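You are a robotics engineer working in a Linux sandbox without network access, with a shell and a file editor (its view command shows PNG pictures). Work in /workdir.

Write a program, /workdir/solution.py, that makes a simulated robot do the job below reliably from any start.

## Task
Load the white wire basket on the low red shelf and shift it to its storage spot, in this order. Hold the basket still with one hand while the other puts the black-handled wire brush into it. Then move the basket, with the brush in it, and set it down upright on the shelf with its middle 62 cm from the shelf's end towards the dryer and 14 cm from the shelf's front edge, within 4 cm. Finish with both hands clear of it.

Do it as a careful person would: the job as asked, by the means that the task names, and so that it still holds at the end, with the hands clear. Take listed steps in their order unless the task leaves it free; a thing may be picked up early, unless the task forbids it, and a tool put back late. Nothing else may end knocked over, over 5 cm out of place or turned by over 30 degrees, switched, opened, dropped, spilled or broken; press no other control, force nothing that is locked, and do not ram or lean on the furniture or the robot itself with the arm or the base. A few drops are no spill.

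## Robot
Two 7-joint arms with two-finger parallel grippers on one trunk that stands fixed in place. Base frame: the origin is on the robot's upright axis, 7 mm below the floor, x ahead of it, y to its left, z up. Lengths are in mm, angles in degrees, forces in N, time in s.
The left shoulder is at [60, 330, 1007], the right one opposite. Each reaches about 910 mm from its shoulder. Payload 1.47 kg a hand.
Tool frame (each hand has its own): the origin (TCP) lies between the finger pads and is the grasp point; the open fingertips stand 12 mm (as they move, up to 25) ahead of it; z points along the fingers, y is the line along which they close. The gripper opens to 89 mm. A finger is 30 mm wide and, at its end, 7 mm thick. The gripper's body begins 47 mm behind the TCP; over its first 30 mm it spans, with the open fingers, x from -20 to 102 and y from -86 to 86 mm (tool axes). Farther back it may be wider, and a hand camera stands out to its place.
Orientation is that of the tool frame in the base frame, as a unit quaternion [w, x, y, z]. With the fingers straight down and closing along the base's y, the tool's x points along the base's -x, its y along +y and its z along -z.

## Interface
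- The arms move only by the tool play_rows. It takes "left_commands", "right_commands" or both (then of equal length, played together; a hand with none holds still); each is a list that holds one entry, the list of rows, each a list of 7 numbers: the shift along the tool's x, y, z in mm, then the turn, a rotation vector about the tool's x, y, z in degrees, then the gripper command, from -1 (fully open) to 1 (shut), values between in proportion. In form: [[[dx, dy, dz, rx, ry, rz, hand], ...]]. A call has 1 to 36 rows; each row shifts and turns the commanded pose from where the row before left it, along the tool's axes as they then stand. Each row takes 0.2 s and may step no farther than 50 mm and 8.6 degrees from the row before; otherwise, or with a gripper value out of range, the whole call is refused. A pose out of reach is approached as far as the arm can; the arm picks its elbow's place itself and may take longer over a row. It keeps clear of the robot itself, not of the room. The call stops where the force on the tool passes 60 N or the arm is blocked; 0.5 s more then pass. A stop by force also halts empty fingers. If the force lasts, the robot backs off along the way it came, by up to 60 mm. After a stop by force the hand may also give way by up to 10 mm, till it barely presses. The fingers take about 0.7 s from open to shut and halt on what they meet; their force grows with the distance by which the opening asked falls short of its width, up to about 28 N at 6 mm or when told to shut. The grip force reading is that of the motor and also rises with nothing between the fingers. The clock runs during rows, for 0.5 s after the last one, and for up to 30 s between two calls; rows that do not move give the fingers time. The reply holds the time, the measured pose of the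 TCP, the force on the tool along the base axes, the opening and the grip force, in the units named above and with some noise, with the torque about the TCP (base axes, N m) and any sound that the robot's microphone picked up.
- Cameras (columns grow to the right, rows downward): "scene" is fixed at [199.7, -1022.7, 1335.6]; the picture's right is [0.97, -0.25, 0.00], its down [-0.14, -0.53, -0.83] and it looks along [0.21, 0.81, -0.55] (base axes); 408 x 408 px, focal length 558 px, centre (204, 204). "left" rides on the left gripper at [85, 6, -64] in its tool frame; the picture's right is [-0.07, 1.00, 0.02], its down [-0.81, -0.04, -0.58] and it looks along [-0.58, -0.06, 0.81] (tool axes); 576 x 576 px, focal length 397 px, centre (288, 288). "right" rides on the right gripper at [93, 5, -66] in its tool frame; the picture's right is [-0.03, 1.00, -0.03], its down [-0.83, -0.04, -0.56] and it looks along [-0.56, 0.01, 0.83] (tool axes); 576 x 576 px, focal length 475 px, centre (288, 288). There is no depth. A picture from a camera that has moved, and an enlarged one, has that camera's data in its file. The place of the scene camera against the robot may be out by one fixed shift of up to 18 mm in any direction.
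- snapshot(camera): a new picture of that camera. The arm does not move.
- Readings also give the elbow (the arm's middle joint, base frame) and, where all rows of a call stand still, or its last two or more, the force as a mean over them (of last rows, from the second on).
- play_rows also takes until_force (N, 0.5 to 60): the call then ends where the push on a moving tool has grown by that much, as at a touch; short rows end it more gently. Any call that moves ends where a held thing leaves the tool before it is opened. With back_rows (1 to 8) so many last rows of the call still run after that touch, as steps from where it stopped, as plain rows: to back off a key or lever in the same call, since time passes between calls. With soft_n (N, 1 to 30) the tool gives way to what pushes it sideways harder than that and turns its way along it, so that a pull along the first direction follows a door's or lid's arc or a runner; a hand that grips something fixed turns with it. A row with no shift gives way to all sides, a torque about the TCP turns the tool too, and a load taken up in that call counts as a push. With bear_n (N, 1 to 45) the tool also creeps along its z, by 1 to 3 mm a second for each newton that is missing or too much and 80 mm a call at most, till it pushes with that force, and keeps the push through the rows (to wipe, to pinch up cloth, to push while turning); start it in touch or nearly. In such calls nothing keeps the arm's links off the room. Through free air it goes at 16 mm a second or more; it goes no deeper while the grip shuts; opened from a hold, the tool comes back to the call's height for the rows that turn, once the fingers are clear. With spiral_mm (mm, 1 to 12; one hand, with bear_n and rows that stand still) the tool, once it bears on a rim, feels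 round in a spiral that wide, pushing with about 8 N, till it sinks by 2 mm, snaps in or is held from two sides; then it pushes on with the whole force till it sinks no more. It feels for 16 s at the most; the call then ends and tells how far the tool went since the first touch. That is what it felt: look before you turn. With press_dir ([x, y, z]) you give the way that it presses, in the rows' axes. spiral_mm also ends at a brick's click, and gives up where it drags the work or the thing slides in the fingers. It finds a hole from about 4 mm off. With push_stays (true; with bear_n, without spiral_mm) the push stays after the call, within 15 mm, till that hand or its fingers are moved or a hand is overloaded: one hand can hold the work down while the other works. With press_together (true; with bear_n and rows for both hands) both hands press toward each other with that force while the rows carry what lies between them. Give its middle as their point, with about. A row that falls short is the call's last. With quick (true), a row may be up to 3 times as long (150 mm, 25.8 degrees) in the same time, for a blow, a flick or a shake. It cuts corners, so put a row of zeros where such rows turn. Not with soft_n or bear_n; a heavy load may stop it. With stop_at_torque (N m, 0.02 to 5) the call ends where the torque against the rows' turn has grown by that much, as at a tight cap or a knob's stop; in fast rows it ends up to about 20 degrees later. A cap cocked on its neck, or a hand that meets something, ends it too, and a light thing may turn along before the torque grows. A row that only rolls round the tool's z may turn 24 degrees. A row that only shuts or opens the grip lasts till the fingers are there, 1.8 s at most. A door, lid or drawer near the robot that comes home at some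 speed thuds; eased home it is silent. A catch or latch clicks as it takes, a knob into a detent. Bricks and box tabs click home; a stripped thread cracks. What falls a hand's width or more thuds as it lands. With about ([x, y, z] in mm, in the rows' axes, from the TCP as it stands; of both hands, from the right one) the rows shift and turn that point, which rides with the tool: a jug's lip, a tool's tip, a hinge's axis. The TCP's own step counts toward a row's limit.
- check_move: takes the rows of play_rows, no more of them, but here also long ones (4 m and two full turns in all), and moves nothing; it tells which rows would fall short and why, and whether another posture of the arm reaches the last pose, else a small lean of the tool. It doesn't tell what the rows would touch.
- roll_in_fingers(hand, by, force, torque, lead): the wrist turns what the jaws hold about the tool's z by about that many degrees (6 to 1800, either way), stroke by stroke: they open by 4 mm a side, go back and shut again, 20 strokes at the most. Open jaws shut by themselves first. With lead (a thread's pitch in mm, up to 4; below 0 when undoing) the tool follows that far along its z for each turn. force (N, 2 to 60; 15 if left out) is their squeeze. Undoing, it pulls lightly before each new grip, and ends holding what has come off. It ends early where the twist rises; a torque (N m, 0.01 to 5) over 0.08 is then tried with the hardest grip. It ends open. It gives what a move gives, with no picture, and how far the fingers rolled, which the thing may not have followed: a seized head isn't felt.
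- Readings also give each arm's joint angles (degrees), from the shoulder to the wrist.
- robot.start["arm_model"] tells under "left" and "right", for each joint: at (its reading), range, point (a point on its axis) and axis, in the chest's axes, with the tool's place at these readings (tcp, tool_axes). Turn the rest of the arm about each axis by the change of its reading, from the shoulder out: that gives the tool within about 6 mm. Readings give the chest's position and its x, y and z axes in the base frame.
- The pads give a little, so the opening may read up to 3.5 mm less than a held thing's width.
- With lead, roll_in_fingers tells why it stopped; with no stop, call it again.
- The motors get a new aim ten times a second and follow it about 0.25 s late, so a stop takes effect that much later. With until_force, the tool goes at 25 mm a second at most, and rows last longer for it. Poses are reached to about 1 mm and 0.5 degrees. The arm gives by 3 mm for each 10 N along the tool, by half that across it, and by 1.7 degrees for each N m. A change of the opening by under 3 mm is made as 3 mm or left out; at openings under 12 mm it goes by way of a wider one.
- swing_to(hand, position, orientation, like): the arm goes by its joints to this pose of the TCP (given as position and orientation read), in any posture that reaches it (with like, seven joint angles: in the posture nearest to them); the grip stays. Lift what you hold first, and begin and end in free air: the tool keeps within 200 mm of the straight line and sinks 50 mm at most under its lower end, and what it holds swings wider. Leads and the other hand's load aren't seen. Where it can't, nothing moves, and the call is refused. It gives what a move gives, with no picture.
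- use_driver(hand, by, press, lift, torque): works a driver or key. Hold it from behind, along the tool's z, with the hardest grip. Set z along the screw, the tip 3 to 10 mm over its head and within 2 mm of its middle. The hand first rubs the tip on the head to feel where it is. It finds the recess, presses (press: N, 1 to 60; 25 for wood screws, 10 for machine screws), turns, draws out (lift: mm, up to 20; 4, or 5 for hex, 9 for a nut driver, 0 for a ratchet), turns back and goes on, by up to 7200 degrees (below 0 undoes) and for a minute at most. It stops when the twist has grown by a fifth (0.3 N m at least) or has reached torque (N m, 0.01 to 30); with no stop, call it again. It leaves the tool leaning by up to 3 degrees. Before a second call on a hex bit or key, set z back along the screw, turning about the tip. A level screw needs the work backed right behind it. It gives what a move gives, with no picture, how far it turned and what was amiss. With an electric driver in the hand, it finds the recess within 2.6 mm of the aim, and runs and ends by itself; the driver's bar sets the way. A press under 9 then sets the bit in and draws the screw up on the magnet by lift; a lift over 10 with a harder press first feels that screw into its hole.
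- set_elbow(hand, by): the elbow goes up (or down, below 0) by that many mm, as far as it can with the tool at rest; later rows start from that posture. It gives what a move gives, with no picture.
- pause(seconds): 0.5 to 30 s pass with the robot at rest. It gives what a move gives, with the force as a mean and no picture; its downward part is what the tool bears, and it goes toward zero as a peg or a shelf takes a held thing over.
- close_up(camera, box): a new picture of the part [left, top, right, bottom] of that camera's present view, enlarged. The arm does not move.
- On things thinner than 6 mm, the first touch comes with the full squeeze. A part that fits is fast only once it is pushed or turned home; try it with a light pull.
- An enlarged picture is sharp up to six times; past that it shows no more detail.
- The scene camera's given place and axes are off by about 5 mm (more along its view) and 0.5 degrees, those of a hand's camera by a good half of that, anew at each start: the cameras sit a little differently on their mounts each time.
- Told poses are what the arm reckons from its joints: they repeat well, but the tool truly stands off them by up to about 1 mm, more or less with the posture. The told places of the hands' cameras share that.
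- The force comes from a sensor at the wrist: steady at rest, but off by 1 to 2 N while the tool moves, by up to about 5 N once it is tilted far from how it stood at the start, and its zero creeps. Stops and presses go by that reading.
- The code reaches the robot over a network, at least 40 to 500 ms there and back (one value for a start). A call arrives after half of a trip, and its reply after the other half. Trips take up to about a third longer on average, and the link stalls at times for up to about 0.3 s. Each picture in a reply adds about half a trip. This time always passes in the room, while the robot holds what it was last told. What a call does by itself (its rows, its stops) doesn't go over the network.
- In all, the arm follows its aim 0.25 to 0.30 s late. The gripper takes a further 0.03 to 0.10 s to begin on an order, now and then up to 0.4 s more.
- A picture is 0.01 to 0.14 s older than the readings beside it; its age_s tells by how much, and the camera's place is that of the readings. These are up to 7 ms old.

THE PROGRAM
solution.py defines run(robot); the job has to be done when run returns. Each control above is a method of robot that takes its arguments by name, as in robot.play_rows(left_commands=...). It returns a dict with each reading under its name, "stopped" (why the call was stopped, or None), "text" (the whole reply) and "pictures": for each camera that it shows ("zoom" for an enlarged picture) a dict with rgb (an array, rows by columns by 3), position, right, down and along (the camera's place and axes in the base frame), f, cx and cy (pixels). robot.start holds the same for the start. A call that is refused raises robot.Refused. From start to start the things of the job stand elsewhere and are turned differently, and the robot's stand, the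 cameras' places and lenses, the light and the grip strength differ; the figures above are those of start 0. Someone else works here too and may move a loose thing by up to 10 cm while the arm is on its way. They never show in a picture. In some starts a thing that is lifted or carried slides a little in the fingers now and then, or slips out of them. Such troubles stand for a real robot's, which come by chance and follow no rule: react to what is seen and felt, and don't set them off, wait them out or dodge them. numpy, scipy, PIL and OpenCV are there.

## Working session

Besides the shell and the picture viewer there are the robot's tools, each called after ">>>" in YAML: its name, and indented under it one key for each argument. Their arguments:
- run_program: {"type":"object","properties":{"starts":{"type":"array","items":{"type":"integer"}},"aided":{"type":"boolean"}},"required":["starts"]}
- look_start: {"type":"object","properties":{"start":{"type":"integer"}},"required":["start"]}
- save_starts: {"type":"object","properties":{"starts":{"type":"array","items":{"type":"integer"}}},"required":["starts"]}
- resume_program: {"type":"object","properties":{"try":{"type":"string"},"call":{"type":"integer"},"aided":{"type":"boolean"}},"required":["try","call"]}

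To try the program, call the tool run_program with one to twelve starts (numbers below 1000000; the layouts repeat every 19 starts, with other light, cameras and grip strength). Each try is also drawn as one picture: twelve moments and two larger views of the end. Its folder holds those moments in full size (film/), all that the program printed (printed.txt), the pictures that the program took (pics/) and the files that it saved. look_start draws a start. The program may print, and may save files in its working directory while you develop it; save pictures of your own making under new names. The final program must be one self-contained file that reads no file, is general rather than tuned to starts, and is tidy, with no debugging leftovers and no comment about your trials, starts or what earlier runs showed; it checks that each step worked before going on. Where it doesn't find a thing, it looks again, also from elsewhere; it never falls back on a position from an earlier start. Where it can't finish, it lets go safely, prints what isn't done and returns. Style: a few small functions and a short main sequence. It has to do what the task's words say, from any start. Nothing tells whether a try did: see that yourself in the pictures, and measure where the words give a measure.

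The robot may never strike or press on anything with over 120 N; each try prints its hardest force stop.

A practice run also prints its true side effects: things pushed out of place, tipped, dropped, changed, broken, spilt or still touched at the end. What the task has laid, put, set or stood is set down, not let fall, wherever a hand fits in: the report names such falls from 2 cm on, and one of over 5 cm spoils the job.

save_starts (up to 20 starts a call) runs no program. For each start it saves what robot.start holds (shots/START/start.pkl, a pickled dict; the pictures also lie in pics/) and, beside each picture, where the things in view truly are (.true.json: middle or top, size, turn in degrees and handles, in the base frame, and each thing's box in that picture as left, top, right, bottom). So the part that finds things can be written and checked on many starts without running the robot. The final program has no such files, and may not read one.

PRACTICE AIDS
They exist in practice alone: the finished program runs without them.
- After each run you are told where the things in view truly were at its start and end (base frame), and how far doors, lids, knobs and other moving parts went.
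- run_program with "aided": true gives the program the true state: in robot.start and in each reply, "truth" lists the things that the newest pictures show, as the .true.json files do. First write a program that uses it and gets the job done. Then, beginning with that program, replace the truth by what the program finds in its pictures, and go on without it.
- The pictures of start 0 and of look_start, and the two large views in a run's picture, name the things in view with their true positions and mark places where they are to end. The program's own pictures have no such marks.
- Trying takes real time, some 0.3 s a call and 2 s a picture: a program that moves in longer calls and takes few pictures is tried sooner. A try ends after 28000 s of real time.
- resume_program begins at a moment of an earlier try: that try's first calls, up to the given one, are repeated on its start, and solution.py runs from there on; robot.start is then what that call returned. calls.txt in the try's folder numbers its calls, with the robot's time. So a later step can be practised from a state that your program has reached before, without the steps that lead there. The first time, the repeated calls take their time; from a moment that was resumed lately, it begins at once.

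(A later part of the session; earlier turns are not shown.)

View /workdir/dev/m_left.png

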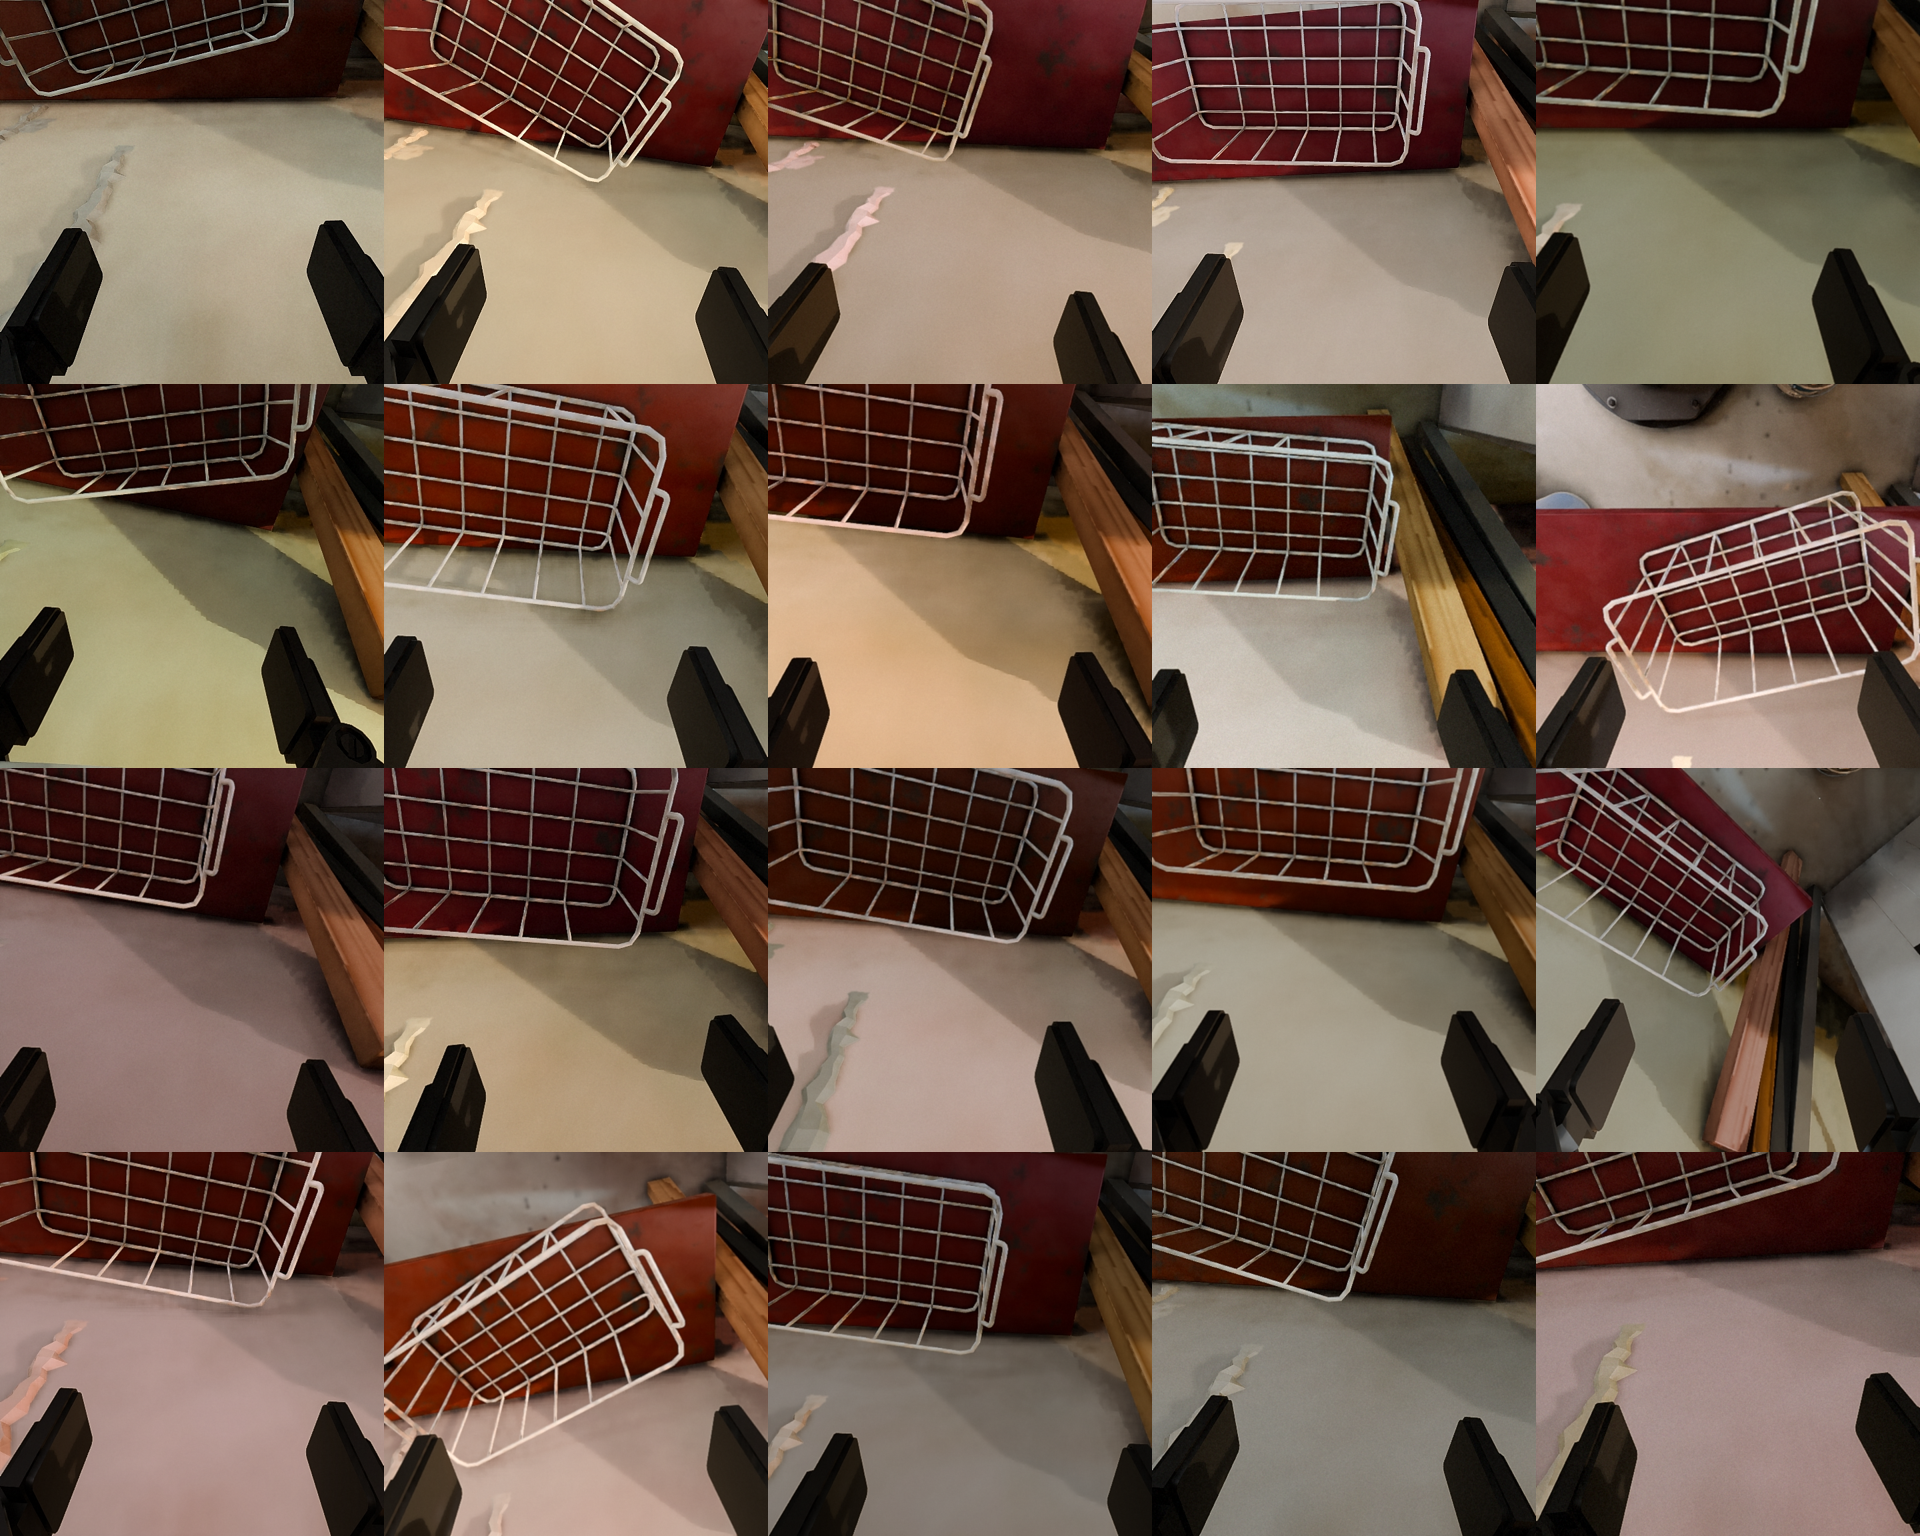

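```bash
cd /workdir && cat > dev/tab.py <<'E'
import json,pickle,sys,numpy as np
allnames={}
for s in map(int,sys.argv[1:]):
    t=json.load(open(f'shots/{s}/pics/000_scene.true.json'))['things']
    d=pickle.load(open(f'shots/{s}/start.pkl','rb'))
    print('==',s,'L',d['left_position'],d['left_orientation'],'R',d['right_position'],d['right_orientation'],'f',d['pictures']['left']['f'],d['pictures']['right']['f'], d['chest position'][2])
    o=[]
    for x in t:
        allnames.setdefault(x['name'],(s,x))
        if x['name'] in('wire brush','freezer basket','low red shelf','wood filler tube'):
            o.append(f"{x['name'].split()[-1]} {[int(v) for v in x.get('centre',x.get('top'))]} {[int(v) for v in x['size']]} {x['yaw']:.0f} t{x.get('tilt')}")
    print('   ',' | '.join(o))
for k,v in allnames.items(): print(v)
E
python3 dev/tab.py $(seq 0 19)
```

```text
== 0 L [595.4, 196.1, 956.0] [0.0, 0.0, 1.0, 0.0] R [581.0, -296.5, 908.2] [0.0, 0.0, 1.0, 0.0] f 396.6 475.1 1007.1
    brush [474, -263, 486] [190, 43, 18] 79 t0 | basket [483, 119, 562] [206, 392, 170] -170 t0 | shelf [500, -369, 477] [240, 1600] -3 tNone | tube [547, -462, 621] [50, 50, 288] -49 t0
== 1 L [594.6, 166.2, 917.7] [0.0, 0.0, 1.0, 0.0] R [306.0, -645.5, 857.6] [0.0, -0.001, 1.0, 0.0] f 399.4 456.7 1007.0
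    brush [477, -400, 475] [189, 43, 18] -21 t0 | basket [532, 64, 550] [205, 390, 169] -28 t0 | shelf [506, -419, 466] [240, 1600] -5 tNone | tube [532, -506, 620] [49, 49, 309] -119 t0
== 2 L [610.6, 221.0, 920.1] [-0.001, -0.001, 1.0, 0.0] R [317.5, -637.0, 875.0] [0.0, 0.0, 1.0, 0.0] f 389.5 431.0 1007.0
    brush [528, -324, 473] [191, 43, 18] 134 t0 | basket [526, 39, 549] [205, 391, 169] 166 t0 | shelf [563, -360, 464] [240, 1600] 3 tNone
== 3 L [516.5, 390.9, 961.7] [0.0, 0.0, 1.0, 0.0] R [648.4, -108.3, 860.7] [-0.001, 0.0, 1.0, 0.0] f 468.1 455.8 1006.8
    brush [530, -63, 480] [191, 43, 18] -1 t0 | basket [523, 271, 556] [206, 392, 169] 180 t0 | shelf [611, -270, 471] [240, 1600] 4 tNone | tube [706, -358, 625] [51, 51, 307] -121 t0
== 4 L [553.1, 289.8, 874.3] [0.001, 0.0, 1.0, 0.001] R [613.4, -205.9, 923.4] [0.0, 0.0, 1.0, 0.0] f 447.3 466.5 1006.9
    brush [561, -256, 480] [190, 43, 18] -10 t0 | basket [477, 178, 556] [205, 391, 169] 1 t0 | shelf [563, -337, 471] [240, 1600] 5 tNone | tube [599, -422, 607] [50, 50, 272] -108 t0
== 5 L [616.9, 222.4, 884.5] [0.0, 0.0, 1.0, 0.0] R [502.9, -162.4, 848.8] [0.0, 0.001, 1.0, 0.0] f 389.6 468.6 1006.8
    brush [532, -225, 474] [189, 43, 18] -132 t0 | basket [525, 148, 550] [205, 391, 169] -169 t0 | shelf [482, -425, 465] [240, 1600] -7 tNone | tube [530, -511, 610] [50, 50, 289] -89 t0
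== 6 L [578.3, 310.9, 854.8] [0.0, 0.0, 1.0, 0.0] R [566.7, -138.8, 909.4] [0.0, 0.0, 1.0, 0.0] f 479.8 395.4 1007.0
    brush [655, -206, 480] [190, 43, 18] 52 t0 | basket [612, 215, 555] [206, 392, 170] 175 t0 | shelf [595, -305, 471] [240, 1600] 0 tNone | tube [652, -398, 614] [49, 49, 287] -105 t0
== 7 L [589.4, 261.1, 885.3] [0.0, 0.001, 1.0, 0.0] R [342.0, -190.9, 852.0] [0.0, 0.0, 1.0, 0.0] f 472.9 466.3 1007.0
    brush [457, -346, 469] [189, 43, 18] -75 t0 | basket [524, 120, 545] [205, 391, 169] -6 t0 | shelf [477, -398, 460] [240, 1600] -6 tNone
== 8 L [441.0, 451.0, 954.8] [0.001, -0.001, 1.0, 0.0] R [528.0, -83.5, 881.5] [0.001, 0.0, 1.0, -0.001] f 477.4 469.7 1007.1
    brush [539, -74, 485] [190, 43, 18] -172 t0 | basket [499, 345, 561] [206, 392, 169] -2 t0 | shelf [553, -281, 476] [240, 1600] 3 tNone | tube [616, -342, 627] [47, 47, 302] -81 t0
== 9 L [337.8, 197.9, 842.5] [0.001, -0.001, 1.0, -0.001] R [569.1, -117.0, 856.1] [0.0, 0.0, 1.0, 0.0] f 435.6 400.5 1006.9
    brush [432, -273, 470] [190, 43, 18] -175 t0 | basket [487, 226, 546] [206, 392, 170] -164 t0 | shelf [491, -349, 461] [240, 1600] -2 tNone | tube [511, -452, 600] [51, 51, 277] -62 t0
== 10 L [596.9, 267.2, 935.8] [0.001, 0.001, 1.0, 0.0] R [464.8, -254.9, 951.7] [0.0, 0.0, 1.0, 0.0] f 441.1 419.4 1007.1
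    brush [455, -332, 471] [191, 43, 18] -89 t0 | basket [506, 118, 547] [205, 391, 169] -6 t0 | shelf [464, -400, 462] [240, 1600] -6 tNone
== 11 L [589.2, 186.8, 872.0] [0.0, -0.001, 1.0, 0.0] R [525.5, -249.7, 915.0] [0.0, -0.001, 1.0, -0.001] f 441.5 472.1 1007.0
    brush [483, -321, 478] [191, 43, 18] 78 t0 | basket [541, 109, 554] [205, 391, 169] -11 t0 | shelf [521, -441, 469] [240, 1600] -5 tNone | tube [589, -512, 607] [48, 48, 276] -73 t0
== 12 L [501.5, 144.0, 942.1] [0.0, 0.001, 1.0, 0.0] R [568.7, -272.6, 874.8] [0.001, 0.0, 1.0, 0.0] f 441.3 423.4 1006.8
    brush [445, -179, 489] [190, 43, 18] -167 t0 | basket [498, 103, 564] [205, 390, 169] 170 t0 | shelf [496, -415, 480] [240, 1600] -4 tNone | tube [564, -534, 614] [47, 47, 269] -60 t0
== 13 L [609.0, 206.0, 909.8] [0.0, 0.0, 1.0, 0.0] R [353.0, -170.9, 851.7] [0.0, 0.0, 1.0, 0.0] f 422.4 408.2 1007.1
    brush [468, -227, 475] [190, 43, 18] 3 t0 | basket [514, 153, 551] [205, 391, 169] -4 t0 | shelf [522, -418, 466] [240, 1600] -5 tNone
== 14 L [532.1, -46.6, 932.9] [0.001, 0.0, 1.0, 0.0] R [68.2, -730.7, 852.4] [0.0, 0.001, 1.0, 0.0] f 421.5 453.3 1006.9
    brush [283, -515, 478] [190, 43, 18] 106 t0 | basket [616, -209, 553] [205, 391, 169] -37 t0 | shelf [227, -634, 469] [240, 1600] -41 tNone | tube [211, -786, 613] [48, 48, 288] -89 t0
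== 15 L [584.2, 268.9, 920.3] [0.0, -0.001, 1.0, 0.0] R [522.0, -113.4, 928.1] [0.0, -0.001, 1.0, 0.0] f 446.1 486.9 1007.0
    brush [523, -204, 489] [190, 43, 18] 180 t0 | basket [548, 187, 565] [206, 392, 170] 171 t0 | shelf [510, -340, 480] [240, 1600] -2 tNone
== 16 L [391.5, 342.9, 906.2] [0.0, 0.0, 1.0, 0.0] R [547.5, -30.2, 951.1] [0.0, 0.0, 1.0, 0.0] f 484.2 481.2 1007.0
    brush [586, -80, 489] [189, 43, 18] -94 t0 | basket [520, 275, 564] [206, 392, 170] 27 t0 | shelf [592, -258, 480] [240, 1600] 6 tNone
== 17 L [551.3, 301.4, 935.5] [0.0, 0.0, 1.0, 0.0] R [539.0, -239.1, 905.2] [0.0, 0.0, 1.0, 0.0] f 486.1 407.9 1006.9
    brush [511, -246, 479] [190, 43, 18] 128 t0 | basket [553, 130, 555] [206, 392, 170] -8 t0 | shelf [550, -370, 470] [240, 1600] -2 tNone | tube [546, -454, 616] [52, 52, 292] -45 t0
== 18 L [613.9, 197.2, 886.1] [0.0, 0.0, 1.0, 0.0] R [524.6, -330.8, 898.1] [0.001, 0.002, 1.0, 0.002] f 413.7 425.2 1006.9
    brush [508, -302, 476] [190, 43, 18] -1 t0 | basket [519, 34, 552] [205, 391, 169] -13 t0 | shelf [557, -385, 467] [240, 1600] 1 tNone | tube [600, -456, 623] [49, 49, 311] -71 t0
== 19 L [612.5, 188.6, 890.6] [0.0, 0.0, 1.0, 0.0] R [344.0, -187.2, 932.1] [0.001, 0.0, 1.0, 0.0] f 436.6 446.4 1007.1
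    brush [474, -263, 486] [190, 43, 18] 79 t0 | basket [483, 119, 562] [206, 392, 170] -170 t0 | shelf [500, -369, 477] [240, 1600] -3 tNone
(0, {'name': 'wire brush', 'centre': [474.0, -263.0, 486.0], 'size': [190.0, 43.0, 18.0], 'yaw': 79.0, 'tilt': 0, 'foot_top_z': [477.0, 495.0], 'box': [223, 299, 254, 373]})
(0, {'name': 'freezer basket', 'centre': [483.0, 119.0, 562.0], 'size': [206.0, 392.0, 170.0], 'yaw': -170.0, 'tilt': 0, 'foot_top_z': [477.0, 647.0], 'box': [134, 137, 265, 280]})
(0, {'name': 'low red shelf', 'top': [500.0, -369.0, 477.0], 'size': [240.0, 1600.0], 'yaw': -3.0})
(0, {'name': 'wood filler tube', 'centre': [547.0, -462.0, 621.0], 'size': [50.0, 50.0, 288.0], 'yaw': -49.0, 'tilt': 0, 'foot_top_z': [477.0, 765.0], 'box': [297, 287, 342, 408]})
(0, {'name': 'stir stick', 'centre': [417.0, -558.0, 614.0], 'size': [25.0, 172.0, 11.0], 'yaw': 2.0, 'tilt': 0, 'foot_top_z': [608.0, 620.0], 'box': [237, 376, 267, 408]})
(0, {'name': 'painters caulk tube', 'centre': [555.0, -590.0, 621.0], 'size': [50.0, 50.0, 288.0], 'yaw': -106.0, 'tilt': 0, 'foot_top_z': [477.0, 765.0], 'box': [347, 350, 390, 408]})
(1, {'name': 'fire stop tube', 'centre': [505.0, -686.0, 620.0], 'size': [49.0, 49.0, 309.0], 'yaw': -78.0, 'tilt': 0, 'foot_top_z': [466.0, 775.0]})
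(1, {'name': 'enamel paint can', 'centre': [413.0, -576.0, 526.0], 'size': [105.0, 105.0, 120.0], 'yaw': -85.0, 'tilt': 0, 'foot_top_z': [466.0, 586.0], 'box': [269, 138, 297, 162]})
(1, {'name': 'caulking gun trigger', 'centre': [345.0, -712.0, 495.0], 'moves': 'turns', 'axis': [0.0, 0.0, -1.0], 'pivot': [395.0, -713.0, 495.0], 'now': -0.0, 'shut_open': [0.0, 20.0]})
(1, {'name': 'caulking gun', 'centre': [357.0, -761.0, 495.0], 'size': [146.0, 254.0, 58.0], 'yaw': -19.0, 'tilt': 0, 'foot_top_z': [466.0, 524.0]})
(1, {'name': 'interior paint can', 'centre': [438.0, -1010.0, 754.0], 'size': [168.0, 168.0, 192.0], 'yaw': -103.0, 'tilt': 0, 'foot_top_z': [658.0, 850.0], 'box': [284, 0, 325, 64]})
(1, {'name': 'used caulk cartridge', 'centre': [381.0, -828.0, 491.0], 'size': [49.0, 200.0, 49.0], 'yaw': -19.0, 'tilt': 0, 'foot_top_z': [466.0, 516.0]})
```

```bash
cd /workdir && cat > dev/rel.py <<'E'
import json,sys,numpy as np
for s in range(19):
    T={}
    for c in('scene','left','right'):
        for x in json.load(open(f'shots/{s}/pics/000_{c}.true.json'))['things']: T.setdefault(x['name'],x)
    sh=T['low red shelf']; a=np.radians(sh['yaw']); n=np.array([np.cos(a),np.sin(a)]); l=np.array([-np.sin(a),np.cos(a)])
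    def uv(x):
        d=np.array(x[:2])-sh['top'][:2]; return f"u{840-d@l:5.0f} v{140+d@n:4.0f}"
    o=f"{s:2d} robot {uv([0,0])}"
    for k in('freezer basket','wire brush','wood filler tube','enamel paint can'):
        if k in T: o+=f" | {k.split()[-1]} {uv(T[k]['centre'])}"+(f" yaw {(T[k]['yaw']-sh['yaw']+90)%180-90:4.0f}" if k=='freezer basket' else f" yaw {(T[k]['yaw']-sh['yaw']+180)%360-180:4.0f}" if k=='wire brush' else '')
    print(o)
E
python3 dev/rel.py
cat > solution.py <<'E'
import numpy as np, pickle
from scipy.spatial.transform import Rotation as Rot, Slerp
HANDS=('left','right')
def pose(r,h):
    w,x,y,z=r[h+'_orientation']; return np.array(r[h+'_position'],float),Rot.from_quat([x,y,z,w])
DOWN=Rot.from_quat([0,1,0,0])
def ori(yaw=0,pitch=0,roll=0):
    return Rot.from_euler('z',yaw,degrees=True)*DOWN*Rot.from_euler('y',pitch,degrees=True)*Rot.from_euler('x',roll,degrees=True)
class Rig:
    def __init__(s,robot): s.robot=robot; s.last=robot.start; s.grip={h:-1 for h in HANDS}
    def move(s,**goals):
        n=1
        for h,(p,R) in goals.items():
            p0,R0=pose(s.last,h)
            n=max(n,int(np.ceil(np.linalg.norm(np.array(p)-p0)/40)),int(np.ceil(np.degrees((R0.inv()*R).magnitude())/7)))
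        cmd={}
        for h,(p,R) in goals.items():
            p0,R0=pose(s.last,h); rv=(R0.inv()*R).as_rotvec()/n; d=(np.array(p)-p0)/n; rows=[]
            for i in range(n):
                rows.append([*map(float,R0.inv().apply(d)),*map(float,np.degrees(rv)),s.grip[h]]); R0=R0*Rot.from_rotvec(rv)
            cmd[h+'_commands']=[rows]
        s.last=s.robot.play_rows(**cmd)
        for h,(p,R) in goals.items():
            p0,R0=pose(s.last,h); print(h,'err',np.round(p0-p,1),round(np.degrees((R0.inv()*R).magnitude()),2),s.last[h+'_joint angles'],s.last['stopped'],s.last['time'],list(s.last['pictures']))
        return s.last
def run(robot):
    g=Rig(robot)
    r=g.move(left=([400,220,960],ori(0,30)),right=([400,-220,960],ori(0,30)))
    print(r['text']); print({k:v for k,v in r.items() if k not in('pictures','text')})
    for c in('left','right','scene'):
        r=robot.snapshot(camera=c)
    print(r['text']); print(list(r))
E
```

```text
 0 robot u  498 v-379 | basket u  354 v  97 yaw   13 | brush u  736 v 108 yaw   82 | tube u  930 v 192
 1 robot u  467 v-401 | basket u  357 v 124 yaw  -23 | brush u  824 v 109 yaw  -16 | tube u  924 v 173 | can u 1005 v  61
 2 robot u  451 v-403 | basket u  440 v 124 yaw  -17 | brush u  802 v 107 yaw  131 | can u 1004 v  62
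 3 robot u  528 v-451 | basket u  294 v  90 yaw   -4 | brush u  628 v  74 yaw   -5 | tube u  934 v 229
 4 robot u  455 v-391 | basket u  319 v  99 yaw   -4 | brush u  759 v 145 yaw  -15 | tube u  928 v 168
 5 robot u  477 v-390 | basket u  266 v 113 yaw   18 | brush u  635 v 165 yaw -125 | tube u  920 v 198
 6 robot u  535 v-455 | basket u  320 v 157 yaw   -5 | brush u  741 v 200 yaw   52 | tube u  933 v 197
 7 robot u  494 v-376 | basket u  320 v 133 yaw    0 | brush u  790 v 115 yaw  -69
 8 robot u  530 v-398 | basket u  212 v 119 yaw   -5 | brush u  633 v 137 yaw -175 | tube u  904 v 200
 9 robot u  508 v-363 | basket u  265 v 116 yaw   18 | brush u  766 v  78 yaw -173 | tube u  942 v 164
10 robot u  491 v-363 | basket u  320 v 128 yaw    0 | brush u  773 v 124 yaw  -83
11 robot u  446 v-417 | basket u  290 v 112 yaw   -6 | brush u  724 v  92 yaw   83 | tube u  905 v 214
12 robot u  461 v-384 | basket u  323 v 106 yaw   -6 | brush u  608 v  73 yaw -163 | tube u  954 v 216
13 robot u  469 v-416 | basket u  272 v  82 yaw    1 | brush u  654 v  70 yaw    8
14 robot u  510 v-447 | basket u  264 v 155 yaw    4 | brush u  713 v 104 yaw  147 | tube u  965 v 228 | can u 1005 v  62
15 robot u  518 v-382 | basket u  312 v 160 yaw   -7 | brush u  704 v 148 yaw -178
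16 robot u  522 v-422 | basket u  302 v 124 yaw   21 | brush u  662 v 153 yaw -100
17 robot u  489 v-423 | basket u  340 v 126 yaw   -6 | brush u  717 v  97 yaw  130 | tube u  924 v 139
18 robot u  445 v-410 | basket u  420 v 109 yaw  -14 | brush u  756 v  92 yaw   -2 | tube u  912 v 182 | can u 1005 v  62
```

>>> run_program:
  starts: [8,14]
  aided: true

```text
start 8: the program ran to its end; ended at 3 s after 4 calls; force stops 0; side effects: none; picture: runs/003_start8/film.png
truly, at the start (base frame, mm): wire brush middle [539.0, -74.0, 485.0], turned -172.0 degrees; freezer basket middle [499.0, 345.0, 561.0], turned -2.0 degrees; low red shelf top [553.0, -281.0, 476.0], turned 3.0 degrees; wood filler tube middle [616.0, -342.0, 627.0], turned -81.0 degrees
truly, at the end (base frame, mm): wire brush middle [539.0, -74.0, 485.0], turned -172.0 degrees; freezer basket middle [499.0, 345.0, 561.0], turned -2.0 degrees; low red shelf top [553.0, -281.0, 476.0], turned 3.0 degrees; stir stick middle [489.0, -478.0, 615.0], turned 8.0 degrees; wood filler tube middle [616.0, -342.0, 627.0], turned -81.0 degrees; stir stick middle [486.0, -474.0, 605.0], turned 4.0 degrees; stir stick middle [481.0, -470.0, 599.0], turned 0.0 degrees
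bow: [117.9, 115.9, 1204.9]
right_position: [399.8, -220.2, 960.7]
right_orientation: [-0.256, 0.0, 0.967, 0.003]
right_ft_force: [-0.4, 0.0, 0.3]
right_moment: [-0.01, -0.06, 0.0]
right_finger_gap: 88.8
right_grasp_force: 0.0
right_joint angles: [-22.8, 3.6, 36.7, 114.0, 5.3, 91.9, -166.7]
right_elbow: [128.1, -324.1, 1296.9]
left joints allow a turn about the tool's z of: [360.0, -50.0]
right joints allow a turn about the tool's z of: [340.0, -10.0]
chest position: [0.2, -0.0, 1007.1]
chest axes: [[1.0, 0.0, 0.0], [0.0, 1.0, -0.0001], [0.0, 0.0001, 1.0]]
{'stopped': None, 'time': 1.9, 'left_position': [399.5, 219.8, 960.0], 'left_orientation': [-0.257, 0.001, 0.966, 0.002], 'left_ft_force': [0.0, 0.0, 0.0], 'left_moment': [0.03, -0.02, 0.01], 'left_finger_gap': 88.8, 'left_grasp_force': 0.1, 'left_joint angles': [-91.6, -48.7, 82.6, 110.2, 37.3, 109.7, 157.0], 'left_elbow': [117.9, 115.9, 1204.9], 'right_position': [399.8, -220.2, 960.7], 'right_orientation': [-0.256, 0.0, 0.967, 0.003], 'right_ft_force': [-0.4, 0.0, 0.3], 'right_moment': [-0.01, -0.06, 0.0], 'right_finger_gap': 88.8, 'right_grasp_force': 0.0, 'right_joint angles': [-22.8, 3.6, 36.7, 114.0, 5.3, 91.9, -166.7], 'right_elbow': [128.1, -324.1, 1296.9], "left joints allow a turn about the tool's z of": [360.0, -50.0], "right joints allow a turn about the tool's z of": [340.0, -10.0], 'chest position': [0.2, -0.0, 1007.1], 'chest axes': [[1.0, 0.0, 0.0], [0.0, 1.0, -0.0001], [0.0, 0.0001, 1.0]], 'truth': [{'name': 'wire brush', 'centre': [539.0, -74.0, 485.0], 'size': [190.0, 43.0, 18.0], 'yaw': -172.0, 'tilt': 0, 'foot_top_z': [476.0, 494.0]}, {'name': 'freezer basket', 'centre': [499.0, 345.0, 561.0], 'size': [206.0, 392.0, 169.0], 'yaw': -2.0, 'tilt': 0, 'foot_top_z': [476.0, 645.0]}, {'name': 'low red shelf',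 'top': [553.0, -281.0, 476.0], 'size': [240.0, 1600.0], 'yaw': 3.0}, {'name': 'stir stick', 'centre': [489.0, -478.0, 615.0], 'size': [25.0, 170.0, 11.0], 'yaw': 8.0, 'tilt': 0, 'foot_top_z': [609.0, 620.0]}, {'name': 'wood filler tube', 'centre': [616.0, -342.0, 627.0], 'size': [47.0, 47.0, 302.0], 'yaw': -81.0, 'tilt': 0, 'foot_top_z': [476.0, 778.0]}, {'name': 'stir stick', 'centre': [486.0, -474.0, 605.0], 'size': [25.0, 187.0, 8.0], 'yaw': 4.0, 'tilt': 0, 'foot_top_z': [601.0, 609.0]}, {'name': 'stir stick', 'centre': [481.0, -470.0, 599.0], 'size': [25.0, 200.0, 5.0], 'yaw': 0.0, 'tilt': 0, 'foot_top_z': [596.0, 601.0]}]}
taken
['stopped', 'text', 'taken', 'truth', 'pictures']

start 14: the program ran to its end; ended at 6 s after 4 calls; force stops 0; side effects: none; picture: runs/003_start14/film.png
truly, at the start (base frame, mm): wire brush middle [283.0, -515.0, 478.0], turned 106.0 degrees; freezer basket middle [616.0, -209.0, 553.0], turned -37.0 degrees; low red shelf top [227.0, -634.0, 469.0], turned -41.0 degrees; stir stick middle [45.0, -731.0, 605.0], turned -36.0 degrees; stir stick middle [44.0, -725.0, 595.0], turned -40.0 degrees; stir stick middle [44.0, -719.0, 589.0], turned -44.0 degrees; painters caulk tube middle [152.0, -842.0, 613.0], turned -177.0 degrees; wood filler tube middle [211.0, -786.0, 613.0], turned -89.0 degrees; fire stop tube middle [25.0, -888.0, 613.0], turned -150.0 degrees; enamel paint can middle [60.0, -707.0, 528.0], turned -121.0 degrees; caulking gun trigger middle [-76.0, -776.0, 498.0], turned to -0.0 degrees (shut 0.0, open 20.0); caulking gun middle [-95.0, -823.0, 498.0], turned -55.0 degrees; interior paint can middle [-139.0, -1051.0, 757.0], turned -141.0 degrees; used caulk cartridge middle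 [-115.0, -890.0, 494.0], turned -55.0 degrees
truly, at the end (base frame, mm): wire brush middle [283.0, -515.0, 478.0], turned 106.0 degrees; freezer basket middle [616.0, -209.0, 553.0], turned -37.0 degrees; low red shelf top [227.0, -634.0, 469.0], turned -41.0 degrees
truly, parts that move: caulking gun trigger turns from 0 (shut) to 20 (open) degrees: -0 at the start, -0 to -0 on the way, -0 at the end
left err [0.1 0.3 0.2] 0.17 [4.6, 3.4, 8.9, 113.4, 6.3, 92.6, -167.9] None 4.0 []
right err [0.1 0.4 0.6] 0.26 [-89.3, -30.7, 89.7, 111.9, 27.1, 100.7, 169.2] None 4.0 []
time: 4.0
left_position: [400.1, 220.3, 960.2]
left_orientation: [-0.26, 0.001, 0.966, 0.0]
left_ft_force: [-0.4, 0.4, -0.2]
left_moment: [-0.04, -0.03, 0.03]
left_finger_gap: 88.8
left_grasp_force: 0.0
left_joint angles: [4.6, 3.4, 8.9, 113.4, 6.3, 92.6, -167.9]
left_elbow: [128.0, 316.0, 1296.0]
right_position: [400.1, -219.6, 960.6]
right_orientation: [-0.257, -0.001, 0.966, 0.001]
right_ft_force: [0.2, -0.2, 0.0]
right_moment: [-0.03, 0.02, -0.01]
right_finger_gap: 88.8
right_grasp_force: 0.1
right_joint angles: [-89.3, -30.7, 89.7, 111.9, 27.1, 100.7, 169.2]
right_elbow: [110.9, -180.0, 1258.9]
left joints allow a turn about the tool's z of: [0.0, -340.0]
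right joints allow a turn about the tool's z of: [50.0, -360.0]
chest position: [0.1, -0.1, 1006.9]
chest axes: [[1.0, 0.0001, 0.0], [-0.0001, 1.0, 0.0001], [0.0, -0.0001, 1.0]]
{'stopped': None, 'time': 4.0, 'left_position': [400.1, 220.3, 960.2], 'left_orientation': [-0.26, 0.001, 0.966, 0.0], 'left_ft_force': [-0.4, 0.4, -0.2], 'left_moment': [-0.04, -0.03, 0.03], 'left_finger_gap': 88.8, 'left_grasp_force': 0.0, 'left_joint angles': [4.6, 3.4, 8.9, 113.4, 6.3, 92.6, -167.9], 'left_elbow': [128.0, 316.0, 1296.0], 'right_position': [400.1, -219.6, 960.6], 'right_orientation': [-0.257, -0.001, 0.966, 0.001], 'right_ft_force': [0.2, -0.2, 0.0], 'right_moment': [-0.03, 0.02, -0.01], 'right_finger_gap': 88.8, 'right_grasp_force': 0.1, 'right_joint angles': [-89.3, -30.7, 89.7, 111.9, 27.1, 100.7, 169.2], 'right_elbow': [110.9, -180.0, 1258.9], "left joints allow a turn about the tool's z of": [0.0, -340.0], "right joints allow a turn about the tool's z of": [50.0, -360.0], 'chest position': [0.1, -0.1, 1006.9], 'chest axes': [[1.0, 0.0001, 0.0], [-0.0001, 1.0, 0.0001], [0.0, -0.0001, 1.0]], 'truth': [{'name': 'wire brush', 'centre': [283.0, -515.0, 478.0], 'size': [190.0, 43.0, 18.0], 'yaw': 106.0, 'tilt': 0, 'foot_top_z': [469.0, 487.0]}, {'name': 'freezer basket', 'centre': [616.0, -209.0, 553.0], 'size': [205.0, 391.0, 169.0], 'yaw': -37.0, 'tilt': 0, 'foot_top_z': [469.0, 638.0]}, {'name': 'low red shelf', 'top': [227.0, -634.0, 469.0], 'size': [240.0, 1600.0], 'yaw': -41.0}]}
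taken
['stopped', 'text', 'taken', 'truth', 'pictures']
```

```bash
cd /workdir; ls -R runs/003_start8; cat runs/003_start8/calls.txt; cat > dev/mont.py <<'E'
import sys
from PIL import Image
def mont(files,out,cols=3,sz=576):
    rows=(len(files)+cols-1)//cols
    M=Image.new('RGB',(sz*cols,sz*rows))
    for i,f in enumerate(files):
        im=Image.open(f) if isinstance(f,str) else Image.fromarray(f)
        M.paste(im.convert('RGB').resize((sz,sz),Image.LANCZOS),(sz*(i%cols),sz*(i//cols)))
    M.save(out)
if __name__=='__main__': mont(sys.argv[3:],'/workdir/dev/m.png',int(sys.argv[1]),int(sys.argv[2]))
E
python3 dev/mont.py 3 500 runs/003_start8/pics/00[1-9]*.png runs/003_start14/pics/00[1-9]*.png
```

```text
runs/003_start8:
calls.txt
film
film.png
pics
printed.txt
solution.py

runs/003_start8/film:
00_0s.png
01_0s.png
02_0s.png
03_2s.png
04_2s.png
05_2s.png
06_2s.png
07_2s.png
08_2s.png
09_3s.png
10_3s.png
11_3s.png

runs/003_start8/pics:
000_left.json
000_left.png
000_right.json
000_right.png
000_scene.json
000_scene.png
002_left.json
002_left.png
003_right.json
003_right.png
004_scene.json
004_scene.png
1 1.9 s play_rows
2 2.0 s snapshot
3 2.2 s snapshot
4 2.5 s snapshot
```

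View /workdir/dev/m.png

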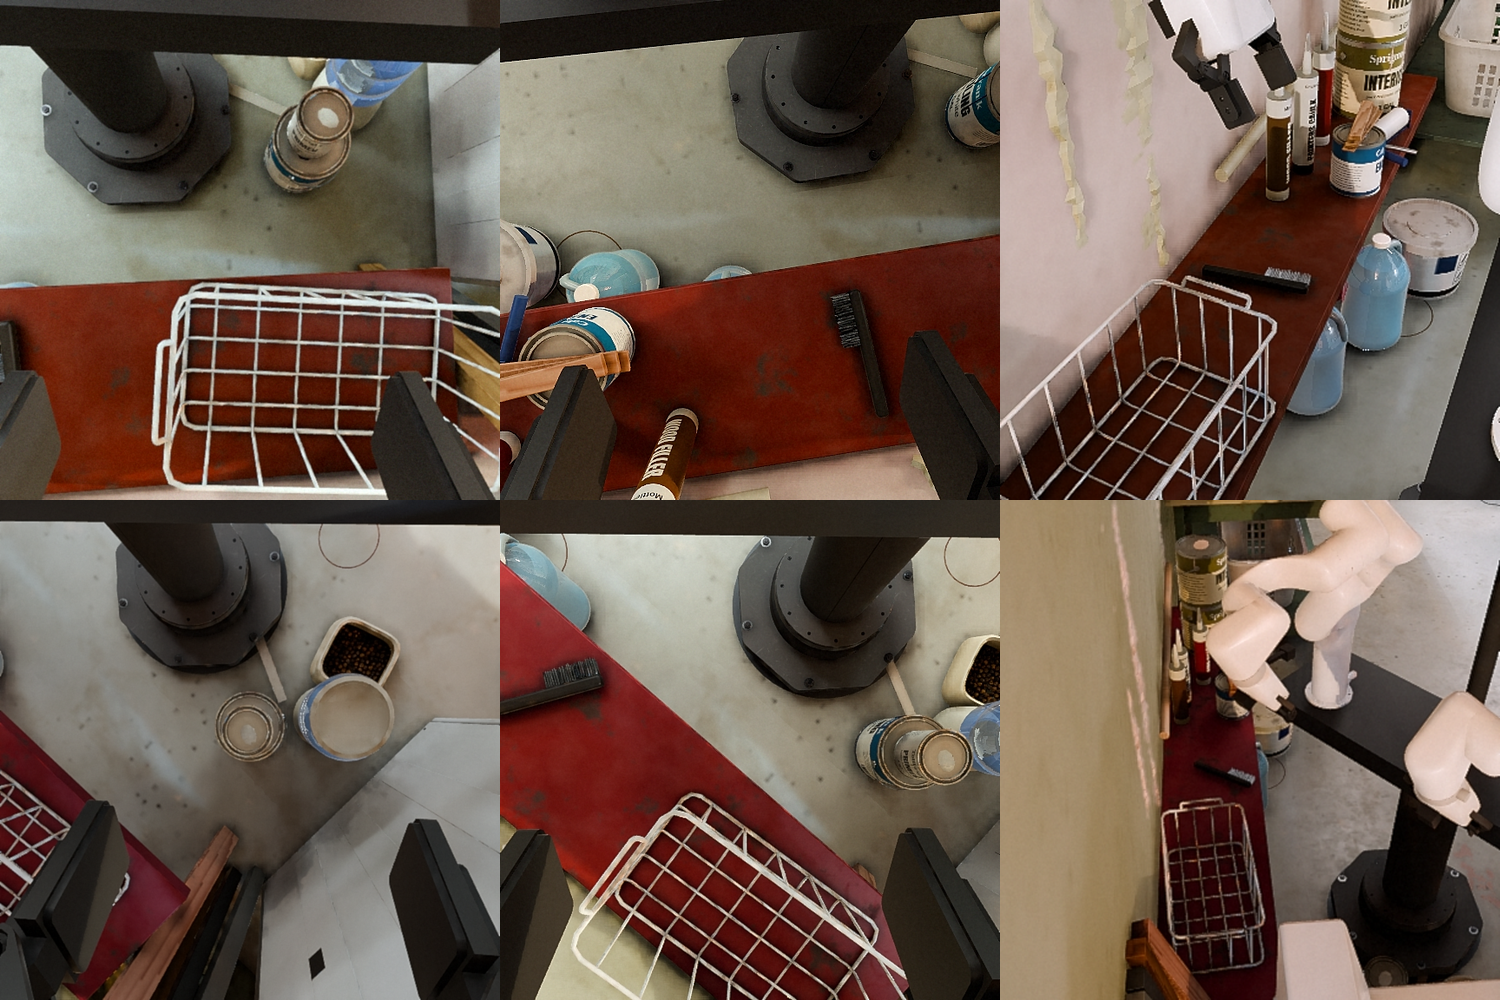

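View /workdir/runs/003_start8/film.png

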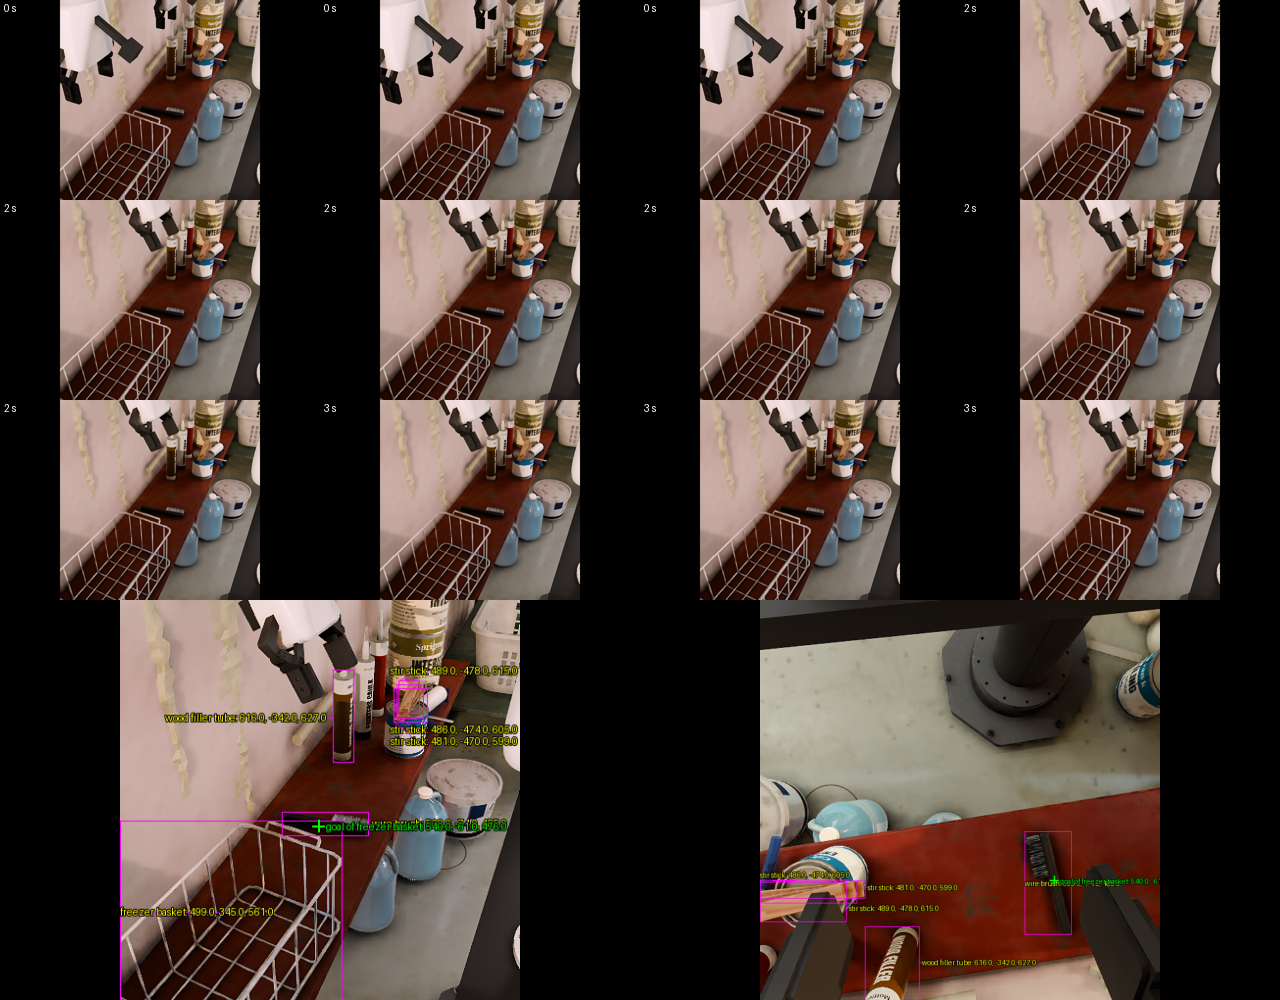

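```bash
cd /workdir && cat > dev/base.py <<'E'
import numpy as np, pickle
from scipy.spatial.transform import Rotation as Rot, Slerp
HANDS=('left','right')
def pose(r,h):
    w,x,y,z=r[h+'_orientation']; return np.array(r[h+'_position'],float),Rot.from_quat([x,y,z,w])
def ori(yaw=0,pitch=0,roll=0):
    return Rot.from_euler('ZXY',[yaw,180+roll,pitch],degrees=True)
def quat(R):
    x,y,z,w=R.as_quat(); return [float(w),float(x),float(y),float(z)]
class Rig:
    def __init__(s,robot): s.robot=robot; s.last=robot.start; s.grip={h:-1 for h in HANDS}; s.pics=[]
    def move(s,step=40,opt={},still=0,**goals):
        n=1
        for h,(p,R) in goals.items():
            p0,R0=pose(s.last,h)
            n=max(n,int(np.ceil(np.linalg.norm(np.array(p)-p0)/step)),int(np.ceil(np.degrees((R0.inv()*R).magnitude())/7)))
        cmd={}
        for h,(p,R) in goals.items():
            p0,R0=pose(s.last,h); rv=(R0.inv()*R).as_rotvec()/n; d=(np.array(p)-p0)/n; rows=[]
            for i in range(n):
                rows.append([*map(float,R0.inv().apply(d)),*map(float,np.degrees(rv)),s.grip[h]]); R0=R0*Rot.from_rotvec(rv)
            cmd[h+'_commands']=[rows+[[0]*6+[s.grip[h]]]*still]
        s.last=s.robot.play_rows(**cmd,**opt)
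        for h,(p,R) in goals.items(): s.rep(h,p,R)
        return s.last
    def rep(s,h,p,R):
        p0,R0=pose(s.last,h); print(h[0],'err',np.round(p0-p,1),round(np.degrees((R0.inv()*R).magnitude()),2),np.round(s.last[h+'_joint angles']).astype(int),'F',s.last[h+'_ft_force'],s.last[h+'_finger_gap'],s.last[h+'_grasp_force'],s.last['stopped'],s.last['time'])
    def swing(s,h,p,R,like):
        s.last=s.robot.swing_to(hand=h,position=[*map(float,p)],orientation=quat(R),like=like); s.rep(h,p,R)
    def jaws(s,**g):
        for h,v in g.items(): s.grip[h]=1-2*v/89
        s.last=s.robot.play_rows(**{h+'_commands':[[[0]*6+[s.grip[h]]]] for h in g})
        print('jaws',[(s.last[h+'_finger_gap'],s.last[h+'_grasp_force'],s.last[h+'_ft_force']) for h in g],s.last['time'])
    def snap(s,c,tag=''):
        r=s.robot.snapshot(camera=c); s.pics.append(dict(r['pictures'][c],cam=c,tag=tag,truth=r.get('truth'),state={k:v for k,v in s.last.items() if k not in('pictures','text','truth')})); return r
    def save(s): pickle.dump(s.pics,open('pics.pkl','wb'))
def thing(r,n): return next(t for t in r['truth'] if t['name']==n)
def shelf_frame(r):
    sh=thing(r,'low red shelf'); a=np.radians(sh['yaw']); n=np.array([np.cos(a),np.sin(a),0]); l=np.array([-np.sin(a),np.cos(a),0])
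    return (lambda u,v,z: np.array(sh['top'])+l*(840-u)+n*(v-140)+[0,0,z]), sh['yaw']
E
cat dev/base.py - > solution.py <<'E'
def run(robot):
    g=Rig(robot); S,yaw=shelf_frame(robot.start)
    g.move(left=([450,260,960],ori(180)),right=([450,-260,960],ori(180)))
    g.swing('left',S(270,80,480),ori(yaw,30),[0,0,0,90,0,60,0])
    g.swing('right',S(720,80,480),ori(yaw,30),[0,0,0,90,0,60,0])
    for c in('left','right','scene'): g.snap(c,'survey')
    g.move(left=(S(380,60,330),ori(yaw,35))); g.snap('left')
    g.move(left=(S(250,60,330),ori(yaw,35))); g.snap('left')
    g.move(left=(S(350,-60,330),ori(yaw,55))); g.snap('left')
    g.move(left=(S(250,60,400),ori(yaw+70,65))); g.snap('left')
    g.move(left=(S(250,-80,400),ori(yaw+60,65))); g.snap('left')
    g.move(left=(S(330,0,400),ori(yaw+90,0)),right=(S(680,0,350),ori(yaw+90,115)))
    for gap in (89,60,40,20,0):
        g.jaws(left=gap); g.snap('right',f'gap{gap}')
    g.move(left=(S(330,0,400),ori(yaw,0))); g.snap('right','side')
    g.save()
E
```

```text
(no output)
```

>>> run_program:
  starts: [6]
  aided: true

```text
start 6: the program ran to its end; ended at 43 s after 29 calls; force stops 0; side effects: none; picture: runs/004_start6/film.png
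truly, at the start (base frame, mm): wire brush middle [655.0, -206.0, 480.0], turned 52.0 degrees; freezer basket middle [612.0, 215.0, 555.0], turned 175.0 degrees; low red shelf top [595.0, -305.0, 471.0], turned 0.0 degrees; wood filler tube middle [652.0, -398.0, 614.0], turned -105.0 degrees
truly, at the end (base frame, mm): freezer basket middle [612.0, 215.0, 555.0], turned 175.0 degrees
l err [-0.2 -0.3 -0.2] 0.0 [-103   29  121  131  -27   67 -148] F [0.3, 0.0, -0.1] 89.0 0.2 None 2.4
r err [ 0.4  0.6 -0.6] 0.0 [ -15  -15   24  132    7   61 -175] F [0.1, -0.2, 0.1] 89.0 0.1 None 2.4
l err [-0.4 -0.3  0. ] 0.12 [ 34 -14 -27 144 -28  20  30] F [0.1, -0.2, -0.1] 89.0 0.1 None 7.1
r err [0.6 0.2 0.4] 0.17 [ 47 -10 -29 139 -35  24  46] F [-0.7, 1.0, 1.1] 89.0 0.0 None 13.2
l err [-0.2 -1.  -0.6] 0.34 [  30   14  -13  135 -106    7  123] F [0.2, 0.1, 0.2] 89.0 0.1 None 16.1
l err [-0.4 -0.7  1.1] 0.16 [   4   12   -2  134 -150    1  151] F [0.1, 0.1, -0.1] 89.0 0.1 None 18.8
l err [1.4 0.8 0.5] 0.21 [  18   -4   18  165 -134   40  165] F [0.2, 0.0, 0.0] 89.0 0.0 None 21.5
l err [-0.6  0.9 -1.4] 0.45 [ 18  20  15 125 -69  80 146] F [1.1, -0.6, 0.2] 89.0 0.1 None 24.8
l err [-0.9  0.   0.1] 0.34 [ 24  -3  23 154 -64  74 152] F [0.7, -0.3, 0.2] 89.0 0.1 None 26.6
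l err [ 1.9  0.  -0.6] 0.16 [ 15  -2   2 137   0  46 108] F [-0.3, 0.0, 0.3] 89.0 0.0 None 31.2
r err [ 0.2 -0.4  0.5] 0.29 [ -22   89   22   90 -110  -95   10] F [-5.5, -0.9, 2.9] 89.0 0.1 None 31.2
jaws [(89.0, 0.1, [-0.1, -0.3, 0.0])] 32.9
jaws [(60.2, 0.0, [-0.1, -0.4, -0.1])] 34.4
jaws [(40.0, 0.1, [-0.1, -0.1, -0.2])] 35.9
jaws [(19.8, 0.0, [-0.3, -0.2, 0.0])] 37.4
jaws [(0.0, 22.4, [-0.1, -0.2, -0.2])] 38.8
l err [ 0.7  0.  -0.3] 0.16 [ 17  -2   1 137   0  46  18] F [0.1, 0.1, 0.1] 0.0 22.3 None 42.6
```

```bash
cd /workdir && ls runs/004_start6 runs/004_start6/pics | tr '\n' ' '; python3 dev/mont.py 3 576 $(ls runs/004_start6/pics/*.png | tail -n +4 | head -8 | grep -v scene | sed -n '1p;2p;4p;5p;6p;7p'); cp dev/m.png dev/m2.png;  python3 dev/mont.py 3 500 $(ls runs/004_start6/pics/*.png | tail -n 6)
```

```text
runs/004_start6: calls.txt film film.png pics pics.pkl printed.txt solution.py  runs/004_start6/pics: 000_left.json 000_left.png 000_right.json 000_right.png 000_scene.json 000_scene.png 006_left.json 006_left.png 007_right.json 007_right.png 008_scene.json 008_scene.png 010_left.json 010_left.png 012_left.json 012_left.png 015_left.json 015_left.png 017_left.json 017_left.png 020_left.json 020_left.png 024_right.json 024_right.png 026_right.json 026_right.png 028_right.json 028_right.png 030_right.json 030_right.png 033_right.json 033_right.png 035_right.json 035_right.png 
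```

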